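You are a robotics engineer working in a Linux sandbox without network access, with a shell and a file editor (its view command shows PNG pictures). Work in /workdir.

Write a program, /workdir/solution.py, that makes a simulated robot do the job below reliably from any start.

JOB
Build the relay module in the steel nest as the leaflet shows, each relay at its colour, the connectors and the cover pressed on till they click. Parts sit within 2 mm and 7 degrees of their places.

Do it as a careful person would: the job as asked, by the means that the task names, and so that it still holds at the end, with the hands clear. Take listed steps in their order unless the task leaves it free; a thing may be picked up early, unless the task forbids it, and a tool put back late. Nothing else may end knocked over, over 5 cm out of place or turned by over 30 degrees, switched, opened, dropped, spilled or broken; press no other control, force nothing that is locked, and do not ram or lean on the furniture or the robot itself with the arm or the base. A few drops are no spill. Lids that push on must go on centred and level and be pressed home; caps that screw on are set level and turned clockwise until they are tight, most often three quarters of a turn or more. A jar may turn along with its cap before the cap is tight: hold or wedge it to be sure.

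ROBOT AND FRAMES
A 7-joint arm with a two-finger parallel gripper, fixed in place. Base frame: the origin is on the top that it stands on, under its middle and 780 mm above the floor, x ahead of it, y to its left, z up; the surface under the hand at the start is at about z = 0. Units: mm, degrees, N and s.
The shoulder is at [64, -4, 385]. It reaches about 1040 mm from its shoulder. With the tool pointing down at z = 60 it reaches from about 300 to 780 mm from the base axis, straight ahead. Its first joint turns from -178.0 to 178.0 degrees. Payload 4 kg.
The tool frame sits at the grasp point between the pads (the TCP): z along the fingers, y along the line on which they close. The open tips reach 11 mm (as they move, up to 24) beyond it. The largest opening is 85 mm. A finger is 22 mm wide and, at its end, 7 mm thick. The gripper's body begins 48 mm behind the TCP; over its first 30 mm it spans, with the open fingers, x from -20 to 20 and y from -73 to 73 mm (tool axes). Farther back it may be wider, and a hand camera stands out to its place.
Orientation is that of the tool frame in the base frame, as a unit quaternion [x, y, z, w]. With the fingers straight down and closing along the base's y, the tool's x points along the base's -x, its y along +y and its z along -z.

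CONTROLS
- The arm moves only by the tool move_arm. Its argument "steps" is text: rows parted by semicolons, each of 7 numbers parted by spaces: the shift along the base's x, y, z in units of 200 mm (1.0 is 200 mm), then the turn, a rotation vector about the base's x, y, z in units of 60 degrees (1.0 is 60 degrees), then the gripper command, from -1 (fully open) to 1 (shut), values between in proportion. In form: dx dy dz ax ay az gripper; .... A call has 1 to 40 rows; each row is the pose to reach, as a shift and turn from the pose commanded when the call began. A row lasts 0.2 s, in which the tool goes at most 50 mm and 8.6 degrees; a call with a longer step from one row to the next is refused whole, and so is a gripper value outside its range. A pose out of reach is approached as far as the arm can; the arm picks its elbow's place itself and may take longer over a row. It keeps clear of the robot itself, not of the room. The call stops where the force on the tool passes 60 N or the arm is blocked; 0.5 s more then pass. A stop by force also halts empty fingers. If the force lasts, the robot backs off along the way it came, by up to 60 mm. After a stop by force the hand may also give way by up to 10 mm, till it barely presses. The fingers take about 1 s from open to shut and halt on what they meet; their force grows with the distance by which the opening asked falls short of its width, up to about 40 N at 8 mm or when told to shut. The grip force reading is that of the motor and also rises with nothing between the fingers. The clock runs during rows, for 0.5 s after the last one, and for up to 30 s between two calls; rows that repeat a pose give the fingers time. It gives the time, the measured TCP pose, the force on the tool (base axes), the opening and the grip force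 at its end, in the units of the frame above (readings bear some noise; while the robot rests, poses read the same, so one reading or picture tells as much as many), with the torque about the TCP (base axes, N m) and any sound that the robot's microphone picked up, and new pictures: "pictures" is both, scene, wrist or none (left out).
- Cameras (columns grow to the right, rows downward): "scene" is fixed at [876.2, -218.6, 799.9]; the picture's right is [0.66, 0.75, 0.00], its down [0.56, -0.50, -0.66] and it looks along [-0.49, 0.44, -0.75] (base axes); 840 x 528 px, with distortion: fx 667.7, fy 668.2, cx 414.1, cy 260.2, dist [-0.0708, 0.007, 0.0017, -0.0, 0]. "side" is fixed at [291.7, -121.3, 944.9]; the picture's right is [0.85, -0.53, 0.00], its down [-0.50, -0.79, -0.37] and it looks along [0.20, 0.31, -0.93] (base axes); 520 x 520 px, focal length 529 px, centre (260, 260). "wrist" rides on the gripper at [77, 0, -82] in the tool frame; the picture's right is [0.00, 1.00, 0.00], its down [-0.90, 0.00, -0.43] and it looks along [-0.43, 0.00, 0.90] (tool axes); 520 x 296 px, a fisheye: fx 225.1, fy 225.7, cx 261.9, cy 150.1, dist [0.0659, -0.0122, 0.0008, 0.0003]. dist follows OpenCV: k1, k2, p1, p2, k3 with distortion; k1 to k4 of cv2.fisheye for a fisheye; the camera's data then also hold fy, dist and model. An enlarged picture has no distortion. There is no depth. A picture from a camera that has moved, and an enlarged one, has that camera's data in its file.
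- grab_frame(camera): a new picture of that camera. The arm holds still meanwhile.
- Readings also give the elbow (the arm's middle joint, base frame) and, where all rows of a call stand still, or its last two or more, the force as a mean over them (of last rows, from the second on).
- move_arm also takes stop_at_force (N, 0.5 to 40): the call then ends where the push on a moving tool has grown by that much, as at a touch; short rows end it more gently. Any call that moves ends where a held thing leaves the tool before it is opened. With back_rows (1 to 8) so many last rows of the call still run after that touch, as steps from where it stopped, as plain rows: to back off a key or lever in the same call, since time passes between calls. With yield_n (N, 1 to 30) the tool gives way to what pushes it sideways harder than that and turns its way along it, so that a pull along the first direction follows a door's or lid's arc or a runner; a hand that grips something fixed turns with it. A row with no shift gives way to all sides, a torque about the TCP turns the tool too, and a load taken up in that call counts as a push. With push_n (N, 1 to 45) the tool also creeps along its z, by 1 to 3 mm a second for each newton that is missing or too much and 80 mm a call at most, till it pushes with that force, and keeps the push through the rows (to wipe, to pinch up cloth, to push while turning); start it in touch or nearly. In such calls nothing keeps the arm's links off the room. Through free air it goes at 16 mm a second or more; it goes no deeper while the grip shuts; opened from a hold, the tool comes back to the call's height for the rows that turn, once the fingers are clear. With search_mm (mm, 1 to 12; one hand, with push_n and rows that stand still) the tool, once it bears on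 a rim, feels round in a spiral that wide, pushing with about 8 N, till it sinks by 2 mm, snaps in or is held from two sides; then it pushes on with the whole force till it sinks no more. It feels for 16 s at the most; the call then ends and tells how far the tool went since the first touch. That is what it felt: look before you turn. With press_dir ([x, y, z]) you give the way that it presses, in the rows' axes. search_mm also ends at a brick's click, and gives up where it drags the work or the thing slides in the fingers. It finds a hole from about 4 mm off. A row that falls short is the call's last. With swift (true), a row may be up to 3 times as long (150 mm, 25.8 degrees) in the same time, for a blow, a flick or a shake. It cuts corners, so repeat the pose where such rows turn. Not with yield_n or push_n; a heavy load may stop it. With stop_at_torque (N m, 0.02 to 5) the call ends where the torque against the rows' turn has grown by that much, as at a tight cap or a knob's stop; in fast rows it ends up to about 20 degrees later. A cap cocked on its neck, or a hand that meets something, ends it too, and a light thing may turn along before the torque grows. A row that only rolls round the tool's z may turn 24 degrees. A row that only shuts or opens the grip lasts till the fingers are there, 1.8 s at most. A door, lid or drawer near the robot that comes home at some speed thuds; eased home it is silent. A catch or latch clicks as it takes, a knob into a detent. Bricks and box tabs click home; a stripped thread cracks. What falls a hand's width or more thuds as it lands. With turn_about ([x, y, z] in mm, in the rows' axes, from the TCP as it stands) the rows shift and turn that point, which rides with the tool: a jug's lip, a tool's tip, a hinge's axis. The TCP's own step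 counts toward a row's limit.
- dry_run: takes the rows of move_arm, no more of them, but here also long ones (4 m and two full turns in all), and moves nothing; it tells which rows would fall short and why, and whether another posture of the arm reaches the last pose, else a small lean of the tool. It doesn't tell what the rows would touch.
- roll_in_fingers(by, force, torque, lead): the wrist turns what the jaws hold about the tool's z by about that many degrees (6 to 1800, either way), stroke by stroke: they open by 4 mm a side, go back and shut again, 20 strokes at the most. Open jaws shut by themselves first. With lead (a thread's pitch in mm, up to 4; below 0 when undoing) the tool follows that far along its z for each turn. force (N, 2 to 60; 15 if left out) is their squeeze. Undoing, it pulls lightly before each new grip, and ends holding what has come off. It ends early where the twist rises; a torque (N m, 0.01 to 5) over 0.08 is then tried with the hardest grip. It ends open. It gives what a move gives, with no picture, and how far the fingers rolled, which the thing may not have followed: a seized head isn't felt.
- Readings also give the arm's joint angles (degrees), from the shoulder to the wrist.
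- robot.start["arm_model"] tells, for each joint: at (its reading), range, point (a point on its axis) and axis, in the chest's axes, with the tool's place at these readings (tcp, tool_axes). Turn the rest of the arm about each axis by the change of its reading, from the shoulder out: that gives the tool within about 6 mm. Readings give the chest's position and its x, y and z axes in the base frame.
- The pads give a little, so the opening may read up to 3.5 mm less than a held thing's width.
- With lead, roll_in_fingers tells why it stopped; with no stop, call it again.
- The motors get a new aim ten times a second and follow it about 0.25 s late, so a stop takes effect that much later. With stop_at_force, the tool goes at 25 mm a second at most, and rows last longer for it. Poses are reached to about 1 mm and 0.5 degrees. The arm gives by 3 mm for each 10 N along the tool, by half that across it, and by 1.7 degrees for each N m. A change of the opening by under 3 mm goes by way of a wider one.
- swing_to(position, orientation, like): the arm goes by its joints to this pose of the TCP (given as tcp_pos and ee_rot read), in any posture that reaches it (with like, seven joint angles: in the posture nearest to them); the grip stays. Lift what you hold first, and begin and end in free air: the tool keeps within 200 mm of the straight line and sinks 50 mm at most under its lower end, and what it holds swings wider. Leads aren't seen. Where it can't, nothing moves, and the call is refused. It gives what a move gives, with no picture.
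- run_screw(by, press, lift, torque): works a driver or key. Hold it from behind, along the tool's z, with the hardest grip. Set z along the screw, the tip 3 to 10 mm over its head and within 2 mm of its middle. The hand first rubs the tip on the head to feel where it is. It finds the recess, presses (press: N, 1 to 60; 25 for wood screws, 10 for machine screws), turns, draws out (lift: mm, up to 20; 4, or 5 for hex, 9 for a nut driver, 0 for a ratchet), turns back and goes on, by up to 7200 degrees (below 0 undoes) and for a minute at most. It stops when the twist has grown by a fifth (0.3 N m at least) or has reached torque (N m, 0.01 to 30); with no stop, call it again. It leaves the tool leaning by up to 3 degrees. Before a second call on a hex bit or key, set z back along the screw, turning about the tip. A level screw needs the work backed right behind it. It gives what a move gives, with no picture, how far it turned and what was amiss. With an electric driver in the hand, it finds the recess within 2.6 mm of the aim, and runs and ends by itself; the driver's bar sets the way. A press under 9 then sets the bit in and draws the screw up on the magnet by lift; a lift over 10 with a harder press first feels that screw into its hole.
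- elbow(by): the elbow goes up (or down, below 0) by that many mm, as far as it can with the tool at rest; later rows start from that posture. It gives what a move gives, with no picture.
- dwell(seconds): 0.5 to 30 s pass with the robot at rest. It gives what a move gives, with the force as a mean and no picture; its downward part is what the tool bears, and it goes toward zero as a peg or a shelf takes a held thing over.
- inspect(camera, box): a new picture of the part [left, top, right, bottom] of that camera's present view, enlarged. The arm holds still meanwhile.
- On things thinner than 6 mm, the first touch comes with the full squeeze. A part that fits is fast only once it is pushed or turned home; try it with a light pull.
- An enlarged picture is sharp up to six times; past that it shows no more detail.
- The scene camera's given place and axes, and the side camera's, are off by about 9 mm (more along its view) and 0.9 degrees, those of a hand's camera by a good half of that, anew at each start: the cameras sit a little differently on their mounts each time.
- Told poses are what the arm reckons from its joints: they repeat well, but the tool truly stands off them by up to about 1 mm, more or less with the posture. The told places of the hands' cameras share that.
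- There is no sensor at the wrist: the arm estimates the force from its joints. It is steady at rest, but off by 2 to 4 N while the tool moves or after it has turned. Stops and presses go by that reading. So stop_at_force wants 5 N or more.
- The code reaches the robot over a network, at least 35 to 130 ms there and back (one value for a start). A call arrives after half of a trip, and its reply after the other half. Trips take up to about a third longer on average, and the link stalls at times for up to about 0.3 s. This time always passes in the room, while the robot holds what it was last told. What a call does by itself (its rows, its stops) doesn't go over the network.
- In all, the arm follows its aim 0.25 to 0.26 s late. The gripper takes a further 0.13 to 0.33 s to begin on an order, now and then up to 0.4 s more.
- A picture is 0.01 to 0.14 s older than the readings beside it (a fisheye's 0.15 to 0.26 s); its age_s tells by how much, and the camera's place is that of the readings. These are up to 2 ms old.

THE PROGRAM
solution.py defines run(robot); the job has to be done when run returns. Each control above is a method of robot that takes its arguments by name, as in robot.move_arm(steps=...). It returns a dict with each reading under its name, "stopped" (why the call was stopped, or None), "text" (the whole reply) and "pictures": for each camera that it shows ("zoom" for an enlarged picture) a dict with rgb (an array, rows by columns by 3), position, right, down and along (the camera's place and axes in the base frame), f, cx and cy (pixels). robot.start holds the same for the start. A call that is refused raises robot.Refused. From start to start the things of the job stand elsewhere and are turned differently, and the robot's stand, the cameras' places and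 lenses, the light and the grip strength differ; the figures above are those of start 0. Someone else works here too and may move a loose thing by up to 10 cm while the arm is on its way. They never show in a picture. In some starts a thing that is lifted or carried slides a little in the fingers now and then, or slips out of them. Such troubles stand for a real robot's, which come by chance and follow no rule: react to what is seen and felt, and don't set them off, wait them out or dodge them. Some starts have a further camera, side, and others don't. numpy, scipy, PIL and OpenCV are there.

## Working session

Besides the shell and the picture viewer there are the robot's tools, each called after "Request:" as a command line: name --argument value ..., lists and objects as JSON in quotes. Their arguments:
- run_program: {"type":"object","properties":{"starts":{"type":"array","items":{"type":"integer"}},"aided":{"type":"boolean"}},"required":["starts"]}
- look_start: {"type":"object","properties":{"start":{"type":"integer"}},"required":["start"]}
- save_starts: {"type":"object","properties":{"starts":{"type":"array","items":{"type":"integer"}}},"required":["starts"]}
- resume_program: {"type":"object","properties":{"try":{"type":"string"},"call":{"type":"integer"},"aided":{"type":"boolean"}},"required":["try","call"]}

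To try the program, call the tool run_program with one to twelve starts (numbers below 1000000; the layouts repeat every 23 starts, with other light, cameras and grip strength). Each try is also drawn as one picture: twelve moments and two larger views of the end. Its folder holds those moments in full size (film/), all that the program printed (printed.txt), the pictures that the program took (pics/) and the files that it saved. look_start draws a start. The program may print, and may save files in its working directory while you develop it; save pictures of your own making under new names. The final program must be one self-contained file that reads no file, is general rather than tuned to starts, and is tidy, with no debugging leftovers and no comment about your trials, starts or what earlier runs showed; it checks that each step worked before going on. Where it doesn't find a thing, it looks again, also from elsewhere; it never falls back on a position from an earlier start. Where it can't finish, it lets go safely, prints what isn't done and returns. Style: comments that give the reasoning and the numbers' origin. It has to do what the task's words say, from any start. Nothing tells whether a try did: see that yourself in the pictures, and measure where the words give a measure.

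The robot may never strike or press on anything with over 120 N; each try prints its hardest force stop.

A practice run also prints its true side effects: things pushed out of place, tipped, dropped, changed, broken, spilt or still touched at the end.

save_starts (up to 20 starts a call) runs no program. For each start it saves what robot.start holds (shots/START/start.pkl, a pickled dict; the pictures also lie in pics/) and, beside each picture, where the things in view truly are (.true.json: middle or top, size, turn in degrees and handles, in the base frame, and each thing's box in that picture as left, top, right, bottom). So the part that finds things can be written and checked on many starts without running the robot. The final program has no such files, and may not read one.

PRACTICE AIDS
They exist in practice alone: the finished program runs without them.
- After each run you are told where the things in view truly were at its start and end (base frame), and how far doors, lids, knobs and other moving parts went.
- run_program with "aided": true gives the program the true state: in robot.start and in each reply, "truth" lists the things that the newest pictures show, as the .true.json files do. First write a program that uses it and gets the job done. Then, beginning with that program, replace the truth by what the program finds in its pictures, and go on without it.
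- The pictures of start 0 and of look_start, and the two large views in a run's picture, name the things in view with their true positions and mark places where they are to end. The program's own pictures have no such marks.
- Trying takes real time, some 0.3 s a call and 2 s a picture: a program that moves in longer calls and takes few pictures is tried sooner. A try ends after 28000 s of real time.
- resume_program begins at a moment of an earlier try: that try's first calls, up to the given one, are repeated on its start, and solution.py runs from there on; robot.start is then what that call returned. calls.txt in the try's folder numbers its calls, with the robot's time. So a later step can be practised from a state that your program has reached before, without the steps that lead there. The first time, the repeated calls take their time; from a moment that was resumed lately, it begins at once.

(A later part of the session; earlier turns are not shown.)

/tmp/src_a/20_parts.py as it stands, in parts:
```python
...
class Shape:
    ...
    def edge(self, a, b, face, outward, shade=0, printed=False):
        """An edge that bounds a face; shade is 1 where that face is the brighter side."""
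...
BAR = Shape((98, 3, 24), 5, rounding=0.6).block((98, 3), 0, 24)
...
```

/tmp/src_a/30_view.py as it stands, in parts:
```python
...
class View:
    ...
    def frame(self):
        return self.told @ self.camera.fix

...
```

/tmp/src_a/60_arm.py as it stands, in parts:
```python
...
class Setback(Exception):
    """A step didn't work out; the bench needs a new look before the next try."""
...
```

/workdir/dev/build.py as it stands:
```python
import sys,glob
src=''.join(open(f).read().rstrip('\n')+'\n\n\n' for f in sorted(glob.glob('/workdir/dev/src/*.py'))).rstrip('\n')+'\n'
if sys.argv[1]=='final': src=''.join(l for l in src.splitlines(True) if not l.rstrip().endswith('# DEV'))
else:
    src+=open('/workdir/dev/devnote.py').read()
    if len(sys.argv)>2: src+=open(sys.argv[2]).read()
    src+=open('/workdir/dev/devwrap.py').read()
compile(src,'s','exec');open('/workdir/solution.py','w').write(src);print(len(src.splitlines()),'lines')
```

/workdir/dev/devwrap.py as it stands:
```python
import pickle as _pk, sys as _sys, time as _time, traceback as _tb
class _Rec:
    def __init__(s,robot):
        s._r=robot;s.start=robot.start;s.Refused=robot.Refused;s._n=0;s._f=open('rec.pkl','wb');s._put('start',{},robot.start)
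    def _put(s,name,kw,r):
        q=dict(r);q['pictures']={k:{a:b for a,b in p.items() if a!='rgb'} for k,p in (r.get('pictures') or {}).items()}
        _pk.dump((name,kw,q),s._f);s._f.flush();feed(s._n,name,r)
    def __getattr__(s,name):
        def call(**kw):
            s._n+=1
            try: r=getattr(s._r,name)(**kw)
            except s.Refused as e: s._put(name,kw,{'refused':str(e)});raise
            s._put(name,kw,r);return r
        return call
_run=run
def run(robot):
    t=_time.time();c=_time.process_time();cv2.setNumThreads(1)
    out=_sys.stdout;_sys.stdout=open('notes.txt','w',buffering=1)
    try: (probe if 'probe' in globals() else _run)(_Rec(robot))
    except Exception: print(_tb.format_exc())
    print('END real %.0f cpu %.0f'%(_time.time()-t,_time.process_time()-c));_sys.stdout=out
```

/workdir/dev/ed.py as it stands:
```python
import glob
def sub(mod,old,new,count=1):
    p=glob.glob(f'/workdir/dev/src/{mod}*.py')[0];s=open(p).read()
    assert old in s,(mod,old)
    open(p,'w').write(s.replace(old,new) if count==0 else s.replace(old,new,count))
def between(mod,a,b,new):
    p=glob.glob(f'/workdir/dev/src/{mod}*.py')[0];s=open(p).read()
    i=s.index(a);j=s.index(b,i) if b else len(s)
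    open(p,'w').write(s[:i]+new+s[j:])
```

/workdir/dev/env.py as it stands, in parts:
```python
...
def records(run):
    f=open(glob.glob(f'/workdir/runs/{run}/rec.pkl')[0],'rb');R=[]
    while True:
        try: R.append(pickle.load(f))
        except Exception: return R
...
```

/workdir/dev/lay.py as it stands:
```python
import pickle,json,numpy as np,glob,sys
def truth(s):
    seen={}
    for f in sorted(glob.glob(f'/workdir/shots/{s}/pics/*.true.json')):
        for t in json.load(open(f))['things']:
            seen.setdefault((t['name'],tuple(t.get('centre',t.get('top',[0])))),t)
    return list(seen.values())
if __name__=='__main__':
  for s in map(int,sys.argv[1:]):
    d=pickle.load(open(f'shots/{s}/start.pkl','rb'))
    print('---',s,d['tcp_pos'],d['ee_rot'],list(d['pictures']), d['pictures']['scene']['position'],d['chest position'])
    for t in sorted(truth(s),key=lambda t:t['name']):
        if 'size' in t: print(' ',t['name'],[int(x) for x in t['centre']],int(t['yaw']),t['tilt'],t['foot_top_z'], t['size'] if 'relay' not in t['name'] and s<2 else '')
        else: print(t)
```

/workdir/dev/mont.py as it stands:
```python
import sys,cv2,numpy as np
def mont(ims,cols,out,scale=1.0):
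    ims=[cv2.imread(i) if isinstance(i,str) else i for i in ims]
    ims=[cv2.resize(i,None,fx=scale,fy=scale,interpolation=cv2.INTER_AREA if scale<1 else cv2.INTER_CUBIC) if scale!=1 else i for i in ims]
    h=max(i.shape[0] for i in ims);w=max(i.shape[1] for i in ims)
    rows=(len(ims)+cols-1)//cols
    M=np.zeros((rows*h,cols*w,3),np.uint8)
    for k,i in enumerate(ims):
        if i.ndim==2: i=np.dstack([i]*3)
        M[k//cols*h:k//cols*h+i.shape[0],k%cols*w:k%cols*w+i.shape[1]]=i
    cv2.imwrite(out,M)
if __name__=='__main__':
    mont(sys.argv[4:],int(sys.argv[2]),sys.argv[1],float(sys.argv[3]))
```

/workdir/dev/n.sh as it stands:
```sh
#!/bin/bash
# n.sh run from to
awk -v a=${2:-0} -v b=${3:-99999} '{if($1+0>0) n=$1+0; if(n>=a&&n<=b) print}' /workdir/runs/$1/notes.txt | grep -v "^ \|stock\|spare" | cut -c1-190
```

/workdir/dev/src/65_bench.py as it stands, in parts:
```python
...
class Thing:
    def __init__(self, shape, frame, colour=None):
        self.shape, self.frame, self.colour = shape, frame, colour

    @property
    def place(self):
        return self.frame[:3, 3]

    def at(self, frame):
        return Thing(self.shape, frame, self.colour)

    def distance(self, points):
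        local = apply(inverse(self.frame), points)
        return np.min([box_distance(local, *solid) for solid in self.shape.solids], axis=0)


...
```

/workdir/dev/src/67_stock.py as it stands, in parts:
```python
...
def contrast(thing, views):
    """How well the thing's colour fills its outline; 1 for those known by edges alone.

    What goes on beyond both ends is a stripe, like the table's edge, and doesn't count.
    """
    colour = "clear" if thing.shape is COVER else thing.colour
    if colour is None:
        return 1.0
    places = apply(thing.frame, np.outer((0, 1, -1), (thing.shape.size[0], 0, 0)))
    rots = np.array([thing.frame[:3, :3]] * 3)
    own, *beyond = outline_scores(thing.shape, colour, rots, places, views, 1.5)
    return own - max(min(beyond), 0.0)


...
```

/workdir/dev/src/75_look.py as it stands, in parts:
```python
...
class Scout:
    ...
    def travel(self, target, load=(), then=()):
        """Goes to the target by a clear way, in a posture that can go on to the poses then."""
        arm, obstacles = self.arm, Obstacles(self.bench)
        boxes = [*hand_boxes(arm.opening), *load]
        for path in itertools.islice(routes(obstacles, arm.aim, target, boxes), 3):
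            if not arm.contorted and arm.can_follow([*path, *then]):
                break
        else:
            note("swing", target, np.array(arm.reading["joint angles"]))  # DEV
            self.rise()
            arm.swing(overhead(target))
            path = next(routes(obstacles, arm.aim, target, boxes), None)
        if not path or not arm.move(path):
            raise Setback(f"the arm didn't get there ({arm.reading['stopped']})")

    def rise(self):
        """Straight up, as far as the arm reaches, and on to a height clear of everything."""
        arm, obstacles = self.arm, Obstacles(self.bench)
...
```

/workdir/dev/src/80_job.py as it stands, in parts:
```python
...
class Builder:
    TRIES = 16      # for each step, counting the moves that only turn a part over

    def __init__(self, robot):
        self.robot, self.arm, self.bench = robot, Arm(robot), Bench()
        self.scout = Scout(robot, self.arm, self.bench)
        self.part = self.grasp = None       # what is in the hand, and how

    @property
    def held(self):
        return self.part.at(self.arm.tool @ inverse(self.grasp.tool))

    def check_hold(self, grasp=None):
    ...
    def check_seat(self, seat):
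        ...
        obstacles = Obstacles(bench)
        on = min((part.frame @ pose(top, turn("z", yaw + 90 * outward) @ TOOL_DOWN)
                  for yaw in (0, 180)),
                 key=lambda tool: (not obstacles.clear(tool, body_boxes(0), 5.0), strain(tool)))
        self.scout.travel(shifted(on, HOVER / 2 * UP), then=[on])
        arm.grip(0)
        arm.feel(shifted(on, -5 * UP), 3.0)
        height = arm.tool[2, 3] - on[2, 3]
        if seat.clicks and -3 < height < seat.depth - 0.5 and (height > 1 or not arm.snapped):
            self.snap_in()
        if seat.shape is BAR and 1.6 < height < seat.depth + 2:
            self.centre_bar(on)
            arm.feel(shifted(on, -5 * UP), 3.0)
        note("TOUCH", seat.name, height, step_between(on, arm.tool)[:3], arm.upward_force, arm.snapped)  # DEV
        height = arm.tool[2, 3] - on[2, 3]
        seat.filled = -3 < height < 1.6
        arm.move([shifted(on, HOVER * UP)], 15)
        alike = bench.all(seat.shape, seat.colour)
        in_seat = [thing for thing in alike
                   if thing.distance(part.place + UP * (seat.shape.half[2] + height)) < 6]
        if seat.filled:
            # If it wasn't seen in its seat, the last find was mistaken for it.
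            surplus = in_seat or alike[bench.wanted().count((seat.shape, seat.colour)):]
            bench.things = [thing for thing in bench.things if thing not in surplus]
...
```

```bash
cd /workdir/dev; cat > /tmp/e.py <<'E'
from ed import *
sub('67','''    return own - max(min(beyond), 0.0)
''','''    return own - max(min(beyond), 0.0) * (abs(thing.frame[2, 0]) < 0.3)
''')
sub('67','What goes on beyond both ends is a stripe,','What lies flat and goes on beyond both ends is a stripe,')
sub('67',"like the table's edge, and doesn't count.","like the table's edge.")
sub('80','''        if seat.clicks and -3 < height <''','''        if seat.clicks and self.EMPTY < height <''')
sub('80','''seat.filled = -3 < height < 1.6''','''seat.filled = self.EMPTY < height < self.PROUD''')
sub('80','''seat.shape is BAR and 1.6 < height''','''seat.shape is BAR and self.PROUD < height''')
sub('80','''that only turn a part over
''','''that only turn a part over
    # Felt with the tips, the top of a part that is home reads between -2.2 and 0.4 mm.
    EMPTY, PROUD = -3.4, 1.6
''')
sub('60','''    @property
    def contorted(self):''','''    @property
    def pushed(self):
        """Whether something bears on the tool, by three times what the reading errs."""
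        return np.linalg.norm(self.reading["wrist_force"]) > 12

    @property
    def contorted(self):''')
sub('75','''            raise Setback(f"the arm didn't get there ({arm.reading['stopped']})")
''','''            raise Setback(f"the arm didn't get there ({arm.reading['stopped']})")
        if arm.pushed:
            raise Setback("the hand met something on its way")
''')
E
PYTHONPATH=. python /tmp/e.py; grep -n upward_force src/*.py | cut -c1-100
cat > t37.py <<'E'
from env import *
F=[]
for run in sorted(glob.glob('/workdir/runs/02[17]_*')):
    R=records(run.split('/')[-1])
    for n in range(1,len(R)):
        if R[n-1][0]=='dry_run' and R[n][0]=='move_arm' and 'wrist_force' in R[n][2]: F.append((round(float(np.linalg.norm(R[n][2]['wrist_force'])),1),run[-3:],n))
print(len(F),sorted(F)[::-1][:12])
E
python t37.py; ./n.sh 027_start238 180 500
```

```text
src/60_arm.py:76:    def upward_force(self):
src/80_job.py:114:            note("in", x, y, step_between(on, arm.tool)[:3], arm.upward_force, arm
src/80_job.py:141:            note("pressed", step_between(goal @ self.grasp.tool, arm.tool), arm.up
src/80_job.py:214:        note("TOUCH", seat.name, height, step_between(on, arm.tool)[:3], arm.upwar
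2061 [(34.8, '238', 861), (18.1, '238', 779), (8.8, '233', 30), (8.7, '233', 50), (8.1, '233', 82), (8.1, '233', 20), (8.0, '233', 264), (7.8, '233', 35), (7.8, '233', 15), (7.6, '105', 16), (7.3, '105', 75), (7.3, '105', 51)]
182 fit  nest (555.9 223.0 11.4 yaw 45.0 +z 0.0) ERR(0.9 0.0 -0.6 y0 t0) 0.42 0.96 True
182 fit  housing (556.0 223.1 28.4 yaw 45.2 +z 0.1) ERR(1.0 0.1 -0.6 y0 t0) 0.36 0.94 True
183 slide 5.66 [1.93 2.26 4.37 -1.29 1.25 0.02] 0.73 0.82
183 hold white relay (562.5 228.9 84.2 yaw 45.2 +z 0.4) ERR(-0.5 -1.1 -0.8 y0 t0)
188 in 0 0 [0.14 -0.44 -0.2] 2.80 False
194 TOUCH white relay -0.64 [0.35 -0.03 -0.64] -0.40 False
207 examine blue relay (407.7 110.6 23.0 yaw -134.6 +z 0.0) ERR(0.7 0.6 -0.0 y0 t0) 0.89 0.88
207 direct (0.0 0.0 25.1 yaw 180.0 -z 0.0) 38.00 0.00
212 recheck blue relay (407.5 110.1 23.0 yaw -135.0 +z 0.0) ERR(0.5 0.1 -0.0 y-0 t0) [-0.2 -0.52 -0.39] 0.87
218 gripped 24.10 [0.09 -0.09 -0.32 0.05 -0.11 0.06] [18.5 47.8 1.6 123 -7.1 9.5 34.5]
221 STOP stopped in row 5: the held thing left the tool; the commanded pose is now the measured one
blue relay: the arm didn't get there (stopped in row 5: the held thing left the tool; the commanded pose is now the measured one)
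276 TOUCH blue relay -5.19 [-0.49 0.03 -5.19] 1.30 False
289 examine blue relay (409.2 245.5 15.3 yaw 50.8 +z 0.0) ERR(0.2 0.5 0.3 y-0 t0) 0.90 0.86
289 direct (0.0 0.0 25.1 yaw -0.0 -z 0.0) 38.00 0.00
294 recheck blue relay (409.2 245.3 15.4 yaw 50.9 +z 0.0) ERR(0.2 0.3 0.4 y-0 t0) [0.06 -0.22 0.1] 0.94
297 gripped 24.10 [-0.42 -0.18 -0.22 -0.15 0.05 -0.03] [35.4 51.2 0.6 110 -1.1 18.4 16.8]
302 fit  nest (555.4 222.8 11.6 yaw 45.0 +z 0.0) ERR(0.4 -0.2 -0.4 y-0 t0) 0.14 0.90 True
302 fit  housing (556.1 223.4 28.6 yaw 45.2 +z 0.0) ERR(0.1 0.4 -0.4 y0 t0) 1.01 0.91 True
303 slide 4.01 [1.37 1.45 2.91 -1.65 1.6 -0.04] 1.11 1.17
303 hold blue relay (535.4 202.1 83.8 yaw 45.1 +z 0.2) ERR(0.4 0.1 0.8 y0 t0)
306 in 0 0 [0.22 0.03 0.29] 3.00 False
313 TOUCH blue relay -0.77 [-0.57 0.13 -0.77] 0.30 False
326 examine blue relay (464.8 134.5 12.0 yaw -138.4 +x 0.0) ERR(0.8 0.5 -0.0 t-0) 0.77 0.90
326 side (457.2 127.8 35.5 yaw -138.4 -z 30.0) 35.00 (467.5 294.8 15.0 yaw 101.6 +z 0.0) (462.7 317.9 25.1 yaw -78.4 +x 30.0)
331 recheck blue relay (463.7 134.4 11.9 yaw -137.7 +x 0.0) ERR(-0.3 0.4 -0.1 t-0) [-1.1 -0.14 0.68] 0.93
333 blocked [-0.32 -0.05 3.44 0.11 -0.04 -0.03]
blue relay: the fingers met something on the way down
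339 swing (702.7 245.5 329.3 yaw 94.2 -z 18.0) [50.9 20.5 46.1 95.8 -15.6 70.4 -123]
391 TOUCH blue relay -4.59 [-0.77 -0.24 -4.59] 1.10 False
404 examine blue relay (464.9 134.8 12.9 yaw -138.2 +x 1.6) ERR(0.9 0.8 0.9 t-1) 0.82 0.93
404 side (450.5 121.5 36.1 yaw -138.8 -z 28.7) 35.00 (467.8 294.7 15.0 yaw 100.9 +z 0.0) (463.5 317.1 35.1 yaw -79.1 +x 30.0)
409 recheck blue relay (463.1 133.7 12.8 yaw -137.6 +x 1.6) ERR(-0.9 -0.3 0.8 t-1) [-1.71 -1.06 0.59] 0.95
411 blocked [-0.64 -0.37 3.06 -0.08 0.37 0.01]
blue relay: the fingers met something on the way down
417 swing (705.0 240.6 329.3 yaw 94.2 -z 18.0) [46.8 17.8 39.6 97.6 -12.1 68.6 -127]
469 TOUCH blue relay -6.03 [-0.11 -0.1 -6.03] 1.50 False
482 examine blue relay (464.5 134.1 11.9 yaw -138.8 +x 0.0) ERR(0.5 0.1 -0.1 t-0) 0.74 0.84
482 side (468.5 129.5 32.7 yaw -48.8 -z 0.0) 35.00 (499.4 422.8 4.0 yaw -48.8 +x 0.0) (503.9 426.7 24.8 yaw 41.2 -z 0.0)
487 recheck blue relay (464.5 134.3 11.9 yaw -138.3 +x 0.0) ERR(0.5 0.3 -0.1 t-0) [-0.07 0.29 0.49] 0.95
491 gripped 30.00 [-0.15 -0.27 -0.15 0.01 -0 0.1] [30.3 53.5 18.7 110 -41.5 22.8 -27.8]
497 put down [0.29 0.41 -0.17 -0.07 -0.15 -0.14] [47.9 66.9 8.8 66.7 -10.9 47 4.1]
```

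```bash
cd /workdir/dev; cat src/10_geometry.py src/20_parts.py src/30_view.py src/40_fit.py
```

```text
# ----------------------------------------------------------------------------
# Geometry. A pose is a 4 x 4 matrix; lengths are in mm and angles in degrees.
# ----------------------------------------------------------------------------

UP = np.array([0.0, 0.0, 1.0])
TOOL_DOWN = np.diag([-1.0, 1.0, -1.0])


def turn(axis, angle):
    """Rotation matrix about the axis 'x', 'y' or 'z'."""
    i, j = {"x": (1, 2), "y": (2, 0), "z": (0, 1)}[axis]
    c, s = math.cos(math.radians(angle)), math.sin(math.radians(angle))
    rot = np.eye(3)
    rot[i, i], rot[i, j], rot[j, i], rot[j, j] = c, -s, s, c
    return rot


def from_rotvec(vector):
    return cv2.Rodrigues(np.radians(np.asarray(vector, float)))[0]


def to_rotvec(rot):
    return Rotation.from_matrix(rot).as_rotvec(degrees=True)


def pose(place=(0.0, 0.0, 0.0), rot=None):
    result = np.eye(4)
    result[:3, 3] = place
    if rot is not None:
        result[:3, :3] = rot
    return result


def inverse(frame):
    return pose(-frame[:3, :3].T @ frame[:3, 3], frame[:3, :3].T)


def apply(frame, points):
    return np.asarray(points, float) @ frame[:3, :3].T + frame[:3, 3]


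def shifted(frame, shift):
    return pose(frame[:3, 3] + shift, frame[:3, :3])


def nudge(values):
    """The pose given by three shifts and a rotation vector."""
    return pose(values[:3], from_rotvec(values[3:]))


def moved_by(frame, step):
    """The pose after a shift, and a turn about its own origin, in the base's axes."""
    return pose(frame[:3, 3] + step[:3], from_rotvec(step[3:]) @ frame[:3, :3])


def step_between(frame, other):
    """The step by which frame is moved to other."""
    return np.r_[other[:3, 3] - frame[:3, 3], to_rotvec(other[:3, :3] @ frame[:3, :3].T)]


def unit(vector):
    return vector / np.maximum(np.linalg.norm(vector, axis=-1, keepdims=True), 1e-9)


def angle_between(a, b):
    return math.degrees(math.acos(np.clip(unit(a) @ unit(b), -1.0, 1.0)))


def shortest_turn(a, b):
    """The least rotation that takes direction a to direction b."""
    return from_rotvec(unit(np.cross(a, b)) * angle_between(a, b))


def heading(vector):
    return math.degrees(math.atan2(vector[1], vector[0]))


def wrap(angle, period=360.0):
    return (angle + period / 2) % period - period / 2


def box_corners(low, high):
    return np.array(list(itertools.product(*zip(low, high))), float)


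def box_distance(points, low, high):
    """Signed distance of points from a box that lies along the axes."""
    out = np.maximum(np.asarray(low) - points, points - np.asarray(high))
    return np.linalg.norm(np.maximum(out, 0.0), axis=-1) + np.minimum(out.max(axis=-1), 0.0)


# ----------------------------------------------------------------------------
# The parts. Their sizes are measured on enlarged, calibrated pictures. Each
# has its origin in its middle, z up as it sits in the module, and y along the
# line on which the fingers close on it.
# ----------------------------------------------------------------------------

class Shape:
    """A part as boxes, with points along the edges that a camera can see."""

    def __init__(self, size, spacing, rounding=0.0, clear=False):
        self.size = np.array(size, float)
        self.half = self.size / 2
        self.radius = float(np.linalg.norm(self.half))
        self.corners = box_corners(-self.half, self.half)
        self.spacing, self.rounding, self.clear = spacing, rounding, clear
        self.solids = []
        self.points, self.along, self.face, self.outward, self.other_face = (
            np.zeros((0, 3)) for _ in range(5))
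        self.shade, self.printed = np.zeros(0), np.zeros(0, bool)
        self.skin = np.zeros((0, 3))

    def edge(self, a, b, face, outward, shade=0, printed=False):
        """An edge that bounds a face; shade is 1 where that face is the brighter side."""
        count = max(1, round(np.linalg.norm(b - a) / self.spacing))
        points = a + np.outer((np.arange(count) + 0.5) / count, b - a)
        self.points = np.vstack([self.points, points])
        self.along = np.vstack([self.along] + [unit(b - a)] * count)
        self.face = np.vstack([self.face] + [face] * count)
        self.outward = np.vstack([self.outward] + [outward] * count)
        self.other_face = np.vstack([self.other_face] + [face if printed else outward] * count)
        self.shade = np.r_[self.shade, [shade] * count]
        self.printed = np.r_[self.printed, [printed] * count]

    def rectangle(self, centre, size, face, hole=False, **style):
        """The outline of a face, of a mark on it or of a hole in it."""
        face = np.array(face, float)
        u, v = (np.eye(3)[k] * s / 2 for k, s in zip(np.flatnonzero(face == 0), size))
        for side, run in ((u, v), (-u, v), (v, u), (-v, u)):
            outward = -unit(side) if hole else unit(side)
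            self.edge(centre + side - run, centre + side + run, face, outward, **style)

    def block(self, size, foot, top, shade=0):
        """A box between two heights above the part's foot."""
        low = np.array([-size[0] / 2, -size[1] / 2, foot - self.half[2]])
        high = np.array([size[0] / 2, size[1] / 2, top - self.half[2]])
        self.solids.append((low, high))
        self.rectangle(UP * high[2], size, UP, shade=shade)
        self.rectangle(UP * low[2], size, -UP)
        for x, y in itertools.product((-1.0, 1.0), repeat=2):
            corner = np.array([x * high[0], y * high[1], 0.0])
            self.edge(corner + UP * low[2], corner + UP * high[2], (x, 0, 0), (0, y, 0))
        grid = np.array(list(itertools.product(
            *(np.linspace(a, b, math.ceil((b - a) / 4) + 1) for a, b in zip(low, high)))))
        self.skin = np.vstack([self.skin, grid[box_distance(grid, low, high) > -0.01]])
        return self

    def points_seen_along(self, sight):
        """A rounded edge shows where the line of sight grazes it, or else in its middle."""
        corner = (self.face + self.other_face) * ~self.printed[:, None]
        grazed = unit(np.cross(self.along, sight))
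        grazed *= np.sign(np.sum(grazed * corner, axis=1, keepdims=True))
        outline = np.sum(sight * self.face, axis=1) * np.sum(sight * self.other_face, axis=1) < 0
        return self.points + self.rounding * (np.where(outline[:, None], grazed, unit(corner)) - corner)

    def apart(self, frame, other):
        """How far the corners move, at the most, from one pose to the other."""
        return np.linalg.norm(apply(frame - other, self.corners), axis=1).max()

    def only(self, chosen):
        """The same shape with only these of its edge points."""
        part = copy.copy(self)
        for name in ("points", "along", "face", "outward", "other_face", "shade", "printed"):
            setattr(part, name, getattr(self, name)[chosen])
        return part

    def pocket(self, x, y, height, size):
        self.rectangle(np.array([x, y, height - self.half[2]]), size, UP, hole=True, shade=1)


NEST_DEPTH = 5.0
BASE_HEIGHT = 16.0      # the housing's body, on which the cover stands
DECK_HEIGHT = 21.0      # its raised middle, with the slots
SLOT_DEPTH = 12.0       # for relays and bus bars
SOCKET_DEPTH = 8.0      # for connectors
RELAY_X = {"white": 9.5, "blue": 28.5, "black": 47.5}   # the colour marks, either side
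BAR_Y = 19.5
CONNECTOR_X = 69.0


def nest_shape():
    shape = Shape((190, 100, 23), 6).block((190, 100), 0, 23, shade=1)
    shape.pocket(0, 0, 23, (162, 58))
    return shape


def housing_shape():
    shape = Shape((160, 56, DECK_HEIGHT), 5)
    shape.block((160, 56), 0, BASE_HEIGHT).block((109, 49), BASE_HEIGHT, DECK_HEIGHT, shade=1)
    for side in (-1, 1):
        for x in RELAY_X.values():
            shape.pocket(side * x, 0, DECK_HEIGHT, (9, 25))
        shape.pocket(0, side * BAR_Y, DECK_HEIGHT, (99, 4))
        shape.pocket(side * CONNECTOR_X, 0, BASE_HEIGHT, (13, 31))
    return shape


def relay_shape():
    """Three contacts at the foot of each broad face tell which end is which."""
    shape = Shape((8, 24, 30), 3.5, rounding=1.2).block((8, 24), 0, 30)
    for side, y in itertools.product((-1, 1), (-7.6, 0, 7.6)):
        shape.rectangle(np.array([4.15 * side, y, -10.7]), (4.5, 8.4), (side, 0, 0), printed=True)
    return shape


def connector_shape():
    """The dark wire holes lie in the upper half, under the slotted screws."""
    shape = Shape((12, 30, 22), 3.5, rounding=1.2).block((12, 30), 0, 22)
    for side, y in itertools.product((-1, 1), (-9.5, 0, 9.5)):
        shape.rectangle(np.array([6.05 * side, y, 5]), (5.7, 6.3), (side, 0, 0),
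                        printed=True, shade=-1)
    return shape


NEST, HOUSING, RELAY, CONNECTOR = nest_shape(), housing_shape(), relay_shape(), connector_shape()
BAR = Shape((98, 3, 24), 5, rounding=0.6).block((98, 3), 0, 24)
COVER = Shape((116, 56, 28), 6, clear=True).block((116, 56), 0, 28)
BOARD = Shape((175, 220, 8), 8).block((175, 220), 0, 8, shade=1)


# ----------------------------------------------------------------------------
# Pictures
# ----------------------------------------------------------------------------

def told_pose(picture):
    axes = np.column_stack([picture["right"], picture["down"], picture["along"]])
    return pose(picture["position"], Rotation.from_matrix(axes).as_matrix())


class Camera:
    """A lens, and how far the camera truly sits off its told place."""

    # How far the mounts are off along and about each axis, by the robot's description.
    SIGMA = {"wrist": (3, 3, 3, 0.4, 0.4, 0.4), "scene": (4, 4, 8, 0.6, 0.6, 0.6)}

    def __init__(self, name, picture):
        self.name, self.sigma = name, self.SIGMA[name]
        self.lens = picture
        self.fix = np.eye(4)

    def box_around(self, points):
        """The part of the distorted picture that holds these points (camera frame)."""
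        lens = self.lens
        plane = points[:, :2] / np.maximum(points[:, 2:], 1.0)
        radius = np.maximum(np.linalg.norm(plane, axis=1), 1e-6)
        bent = np.arctan(radius) if lens.get("model") == "fisheye" else np.minimum(radius, 1.0)
        k = lens.get("dist", (0.0, 0.0))
        bent = bent * (1 + k[0] * bent ** 2 + k[1] * bent ** 4)
        pixels = plane * (bent / radius)[:, None] * lens["f"] + (lens["cx"], lens["cy"])
        size = np.array(lens["rgb"].shape[1::-1])
        low = np.clip(pixels.min(axis=0), 0, size - 60)
        high = np.clip(pixels.max(axis=0), low + 60, size)
        return [int(v) for v in (*low, *high)]


class View:
    """An enlarged picture, which is a plain pinhole picture."""

    def __init__(self, picture, camera, hand=()):
        self.camera = camera
        self.told = told_pose(picture)
        self.f = float(picture["f"])
        self.centre = np.array([picture["cx"], picture["cy"]]) - 0.5
        self.size = np.array(picture["rgb"].shape[1::-1])
        # Steps of the logarithm don't depend on the exposure; the 12 grey
        # levels added keep the grain in black places from counting as edges.
        self.log = np.log(picture["rgb"].astype(np.float32) + 12.0)
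        self.hand = list(hand)
        coarse = np.dstack(np.meshgrid(*(np.arange(2, n, 5) for n in self.size)))
        far = np.dstack([(coarse - self.centre) / self.f, np.ones(coarse.shape[:2])]) * 3000
        clear = self.shows(apply(self.frame, far.reshape(-1, 3)), border=0).reshape(far.shape[:2])
        clear = cv2.erode(clear.astype(np.float32), None, borderValue=0)
        self.clear = cv2.resize(clear, self.size)       # 0 at the border and behind the hand
        self.likeness = {}

    @property
    def frame(self):
        return self.told @ self.camera.fix

    def pixels(self, seen):
        """Pixels of points given in the camera's frame."""
        return seen[..., :2] / np.maximum(seen[..., 2:], 1.0) * self.f + self.centre

    def project(self, points):
        return self.pixels(apply(inverse(self.frame), points))

    def scale_at(self, point):
        """Pixels to a millimetre."""
        return self.f / max(apply(inverse(self.frame), point)[2], 1.0)

    def shows(self, points, solids=(), border=4):
        """Which points are in the picture and behind neither the hand nor these boxes."""
        pixels = self.project(points)
        shown = np.all((pixels > border) & (pixels < self.size - 1 - border), axis=1)
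        eye = self.frame[:3, 3]
        for frame, low, high in [*self.hand, *solids]:
            local = inverse(frame)
            start = apply(local, eye)
            ray = apply(local, points) - start + 1e-9
            a, b = (low - start) / ray, (high - start) / ray
            enter, leave = np.minimum(a, b).max(axis=1), np.maximum(a, b).min(axis=1)
            shown &= ~((enter < leave) & (enter > 0) & (enter < 1))
        return shown

    def rectify(self, image, plane, cell, count, outside=0.0):
        """The image as it lies on a plane's square grid, centred on the plane's origin."""
        seen = inverse(self.frame) @ plane
        corner = apply(seen, np.array([-1.0, -1.0, 0.0]) * cell * (count - 1) / 2)
        lens = np.array([[self.f, 0, self.centre[0]], [0, self.f, self.centre[1]], [0, 0, 1]])
        warp = lens @ np.column_stack([seen[:3, 0] * cell, seen[:3, 1] * cell, corner])
        return cv2.warpPerspective(image, warp, (count, count), borderValue=(outside,) * 4,
                                   flags=cv2.INTER_LINEAR | cv2.WARP_INVERSE_MAP)


def sample(image, pixels):
    """The image's values at an array of pixels, interpolated."""
    grid = np.ascontiguousarray(pixels, np.float32).reshape(len(pixels), -1, 2)
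    values = np.concatenate([
        cv2.remap(image, grid[i:i + 30000], None, cv2.INTER_LINEAR, borderMode=cv2.BORDER_REPLICATE)
        for i in range(0, len(grid), 30000)])
    return values.reshape(pixels.shape[:-1] + image.shape[2:])


# ----------------------------------------------------------------------------
# Fitting a shape to the edges in pictures
# ----------------------------------------------------------------------------

class Trace:
    """The picture's edges near those of a shape, looked for across each edge point."""

    def __init__(self, shape, frame, view, reach, solids=()):
        self.view = view
        sight = unit(apply(inverse(frame), view.frame[:3, 3]) - shape.points)
        facing = np.sum(sight * shape.face, axis=1)
        shown = np.maximum(facing, np.sum(sight * shape.other_face, axis=1)) > 0.05
        shown &= ~shape.printed | (facing > 0.2)
        shown &= np.abs(np.sum(sight * shape.along, axis=1)) < 0.97
        own = [(frame, low + 0.2, high - 0.2) for low, high in shape.solids]
        shown &= view.shows(apply(frame, shape.points), [*own, *solids])
        self.index = np.flatnonzero(shown)
        self.points = shape.points_seen_along(sight)[shown]
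        if not len(self.index):
            return
        self.scale = view.scale_at(frame[:3, 3])
        self.pixels = view.project(apply(frame, self.points))
        run = view.project(apply(frame, self.points + shape.along[shown])) - self.pixels
        out = view.project(apply(frame, self.points + shape.outward[shown])) - self.pixels
        self.normals = unit(run[:, ::-1] * (1, -1))
        self.normals *= np.where(np.sum(self.normals * out, axis=1) < 0, -1, 1)[:, None]

        # Averaging along the edge brings faint edges out of the grain.
        span = math.ceil(reach * self.scale) + 5
        across = np.arange(-span, span + 0.1, 0.5)
        lengthwise = np.linspace(-0.4, 0.4, 9) * shape.spacing
        strip = sample(view.log, self.pixels[:, None, None]
                       + self.normals[:, None, None] * across[:, None, None]
                       + run[:, None, None] * lengthwise[:, None])
        slope = ndimage.gaussian_filter1d(strip.mean(axis=2), 2.0, axis=1, order=1) * 6
        step = np.sqrt(np.mean(slope ** 2, axis=2) + 3 * np.var(slope, axis=2))
        wrong_way = slope.mean(axis=2) * (shape.shade * (facing > 0))[shown, None] > 0

        before, here, after = step[:, :-2], step[:, 1:-1], step[:, 2:]
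        peaks = np.where((here > before) & (here >= after) & ~wrong_way[:, 1:-1], here, 0.0)
        between = 0.25 * (before - after) / np.minimum(before - 2 * here + after, -1e-9)
        best = np.argsort(-peaks, axis=1)[:, :6]
        self.offsets = np.take_along_axis(across[1:-1] + np.clip(between, -0.25, 0.25), best, 1)
        height = np.take_along_axis(peaks, best, 1)
        # A step of 6 % in brightness counts half, or 4.5 % on clear plastic; grain stays under 2 %.
        self.strength = height ** 2 / (height ** 2 + (0.045 if shape.clear else 0.06) ** 2)

    def match(self, frame, blur):
        """For each point: how far the edge is off (pixels) and how surely it is there."""
        seen = apply(inverse(self.view.frame) @ frame, self.points)
        moved = np.sum((self.view.pixels(seen) - self.pixels) * self.normals, axis=1)
        miss = self.offsets - moved[:, None]
        # The arm reckons the camera's direction to about 0.1 degrees.
        slack = math.hypot(0.5, blur * self.scale, 0.0017 * self.view.f)
        weight = self.strength * np.exp(-0.5 * (miss / slack) ** 2)
        return seen, np.sum(weight * miss, axis=1) / (weight.sum(axis=1) + 1e-9), weight.max(axis=1)

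    def equations(self, frame, blur):
        """Weighted misses, and their slopes for a nudge of the shape and of the camera."""
        seen, miss, support = self.match(frame, blur)
        slope = np.c_[self.normals, -np.sum(self.normals * seen[:, :2], axis=1) / seen[:, 2]]
        slope *= self.view.f / seen[:, 2:]
        in_base = slope @ self.view.frame[:3, :3].T
        lever = self.points @ frame[:3, :3].T
        by_shape = np.c_[in_base, np.radians(np.cross(lever, in_base))]
        by_camera = -np.c_[slope, np.radians(np.cross(seen, slope))]
        # Rounded edges and the arm's reckoning err by some 0.4 mm, the picture by 0.7 pixels.
        weight = np.sqrt(support) / math.hypot(0.7, 0.4 * self.scale)
        return miss * weight, by_shape * weight[:, None], by_camera * weight[:, None]


def blurs(reach):
    """From coarse to fine: how far (mm) an edge may be off and still pull."""
    return np.geomspace(reach / 2, 0.35, math.ceil(math.log(reach / 0.7) / math.log(1.6)) + 1)


def stiffness(sigma, axes=np.eye(3)):
    """Inverse covariance of a pose that is known within sigma along and about these axes."""
    both = np.kron(np.eye(2), axes)
    return both @ np.diag(np.asarray(sigma, float) ** -2.0) @ both.T


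LEVEL = stiffness((10, 10, 0.15, 0.05, 0.05, 20))     # standing on a level top of known height
SETTLED = stiffness((2, 2, 0.1, 0.05, 0.05, 0.5))      # in the nest, with its 1 mm of play
FREE = stiffness((10, 10, 10, 20, 20, 20))


def refine(shape, frame, views, reach, prior, solids=()):
    """The pose near this one that best fits the pictures' edges."""
    total, fitted = np.zeros(6), frame
    for blur in blurs(reach):
        traces = [Trace(shape, fitted, view, 2.5 * blur, solids) for view in views]
        for _ in range(3):
            matrix, pull = prior.copy(), -prior @ total
            for trace in traces:
                if len(trace.index):
                    miss, slope, _ = trace.equations(fitted, blur)
                    matrix += slope.T @ slope
                    pull += slope.T @ miss
            total = total + np.linalg.solve(matrix, pull)
            fitted = moved_by(frame, total)
    return fitted


def support(shape, frame, views, solids=()):
    """The share of the shape's edges that the pictures bear out."""
    found, count = 0.0, 0
    for view in views:
        trace = Trace(shape, frame, view, 1.0, solids)
        if len(trace.index):
            found += trace.match(frame, 0.45)[2].sum()
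            count += len(trace.index)
    return found / max(count, 10)


def calibrate(camera, shape, frame, views, reach, play, solids=()):
    """Corrects the camera's mount so that its views of a thing agree.

    The thing stands level, within play (mm and degrees) of its pose; the better pose is returned.
    """
    first, fitted, total = camera.fix, frame, np.zeros(12)
    prior = np.diag(np.array([play, play, 0.01, 0.01, 0.01, play, *camera.sigma]) ** -2.0)
    for blur in blurs(reach):
        traces = [Trace(shape, fitted, view, 2.5 * blur, solids) for view in views]
        for _ in range(3):
            matrix, pull = prior.copy(), -prior @ total
            for trace in traces:
                if len(trace.index):
                    miss, *slopes = trace.equations(fitted, blur)
                    matrix += np.hstack(slopes).T @ np.hstack(slopes)
                    pull += np.hstack(slopes).T @ miss
            total += np.linalg.solve(matrix, pull)
            fitted, camera.fix = moved_by(frame, total[:6]), first @ nudge(total[6:])
    return fitted
```

```bash
cd /workdir/dev; python build.py final; cat > lint.py <<'E'
import ast,re,collections
src=open('/workdir/solution.py').read();tree=ast.parse(src)
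for i,l in enumerate(src.splitlines(),1):
    if len(l)>100: print('long',i,len(l),l.strip()[:70])
words=collections.Counter(re.findall(r'[A-Za-z_]\w*',re.sub(r'#.*','',src)))
for n in ast.walk(tree):
    if isinstance(n,(ast.FunctionDef,ast.ClassDef)) and words[n.name]<2: print('unused def',n.name)
    if isinstance(n,ast.Name) and isinstance(n.ctx,ast.Store) and words[n.id]<2: print('unused name',n.id)
    if isinstance(n,ast.alias) and words[n.asname or n.name]<2: print('unused import',n.name)
    if isinstance(n,ast.FunctionDef):
        loads={m.id for m in ast.walk(n) if isinstance(m,ast.Name) and isinstance(m.ctx,ast.Load)}
        for a in [a.arg for a in n.args.args]+[m.id for m in ast.walk(n) if isinstance(m,ast.Name) and isinstance(m.ctx,ast.Store)]:
            if a not in loads and a not in('_','self'): print('unused local',n.name,a)
st={n.attr for n in ast.walk(tree) if isinstance(n,ast.Attribute) and isinstance(n.ctx,ast.Store)};ld={n.attr for n in ast.walk(tree) if isinstance(n,ast.Attribute) and isinstance(n.ctx,ast.Load)}
print('attrs never read',st-ld)
import builtins
defined={n.id for n in ast.walk(tree) if isinstance(n,ast.Name) and isinstance(n.ctx,ast.Store)}|{n.name for n in ast.walk(tree) if isinstance(n,(ast.FunctionDef,ast.ClassDef,ast.ExceptHandler))}|{n.arg for n in ast.walk(tree) if isinstance(n,ast.arg)}|{n.asname or n.name for n in ast.walk(tree) if isinstance(n,ast.alias)}|set(dir(builtins))
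print('undefined',{n.id for n in ast.walk(tree) if isinstance(n,ast.Name)}-defined)
E
python lint.py
```

```text
2238 lines
long 168 104 return self.points + self.rounding * (np.where(outline[:, None], graze
long 539 101 """The directions in which the tint rises on a plane; grain gives slop
long 897 104 return pose(SHOULDER + (UPPER_ARM * upper_arm + FOREARM * forearm + WR
long 1196 102 self.clutter = self.clutter[(through < votes) | (against < votes) & (s
long 1302 101 """Whether the thing takes another's room, or is so near that it may h
long 1332 103 score, cover = judge(bench, COVER, None, cover_guesses(guess, near, be
long 1567 103 (0, 14, 3.0), (10, 11, 1.0), (25, 7, 1.0), (50, 5, 0.0), (90, 5, -2.0)
long 1644 101 goals = [pose(spot, turn("z", yaw)) @ resting for spot in spots for ya
long 1681 104 turn("z", heading(along) + yaw) @ TOOL_DOWN @ turn("y", lean)) @ inver
long 1739 101 return self.take(self.camera, self.camera.box_around(apply(inverse(eye
long 1806 101 + turning * angle_between(tool[:3, 0], before[:3, 0]) for before, othe
long 1864 102 guesses = scan(part.shape, foot_height(part.shape, part.frame), views,
long 1880 103 """A view of the room over the nest from the scene camera, if it can b
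long 1975 103 self.bench.felt.append((part.place, apply(arm.tool, tips + tip_reach(g
long 2132 102 if seat.clicks and self.EMPTY < height < seat.depth - 0.5 and (height 
long 2203 101 """One of the leaflet's steps. After a setback anything may lie elsewh
unused def upward_force
attrs never read set()
undefined set()
```

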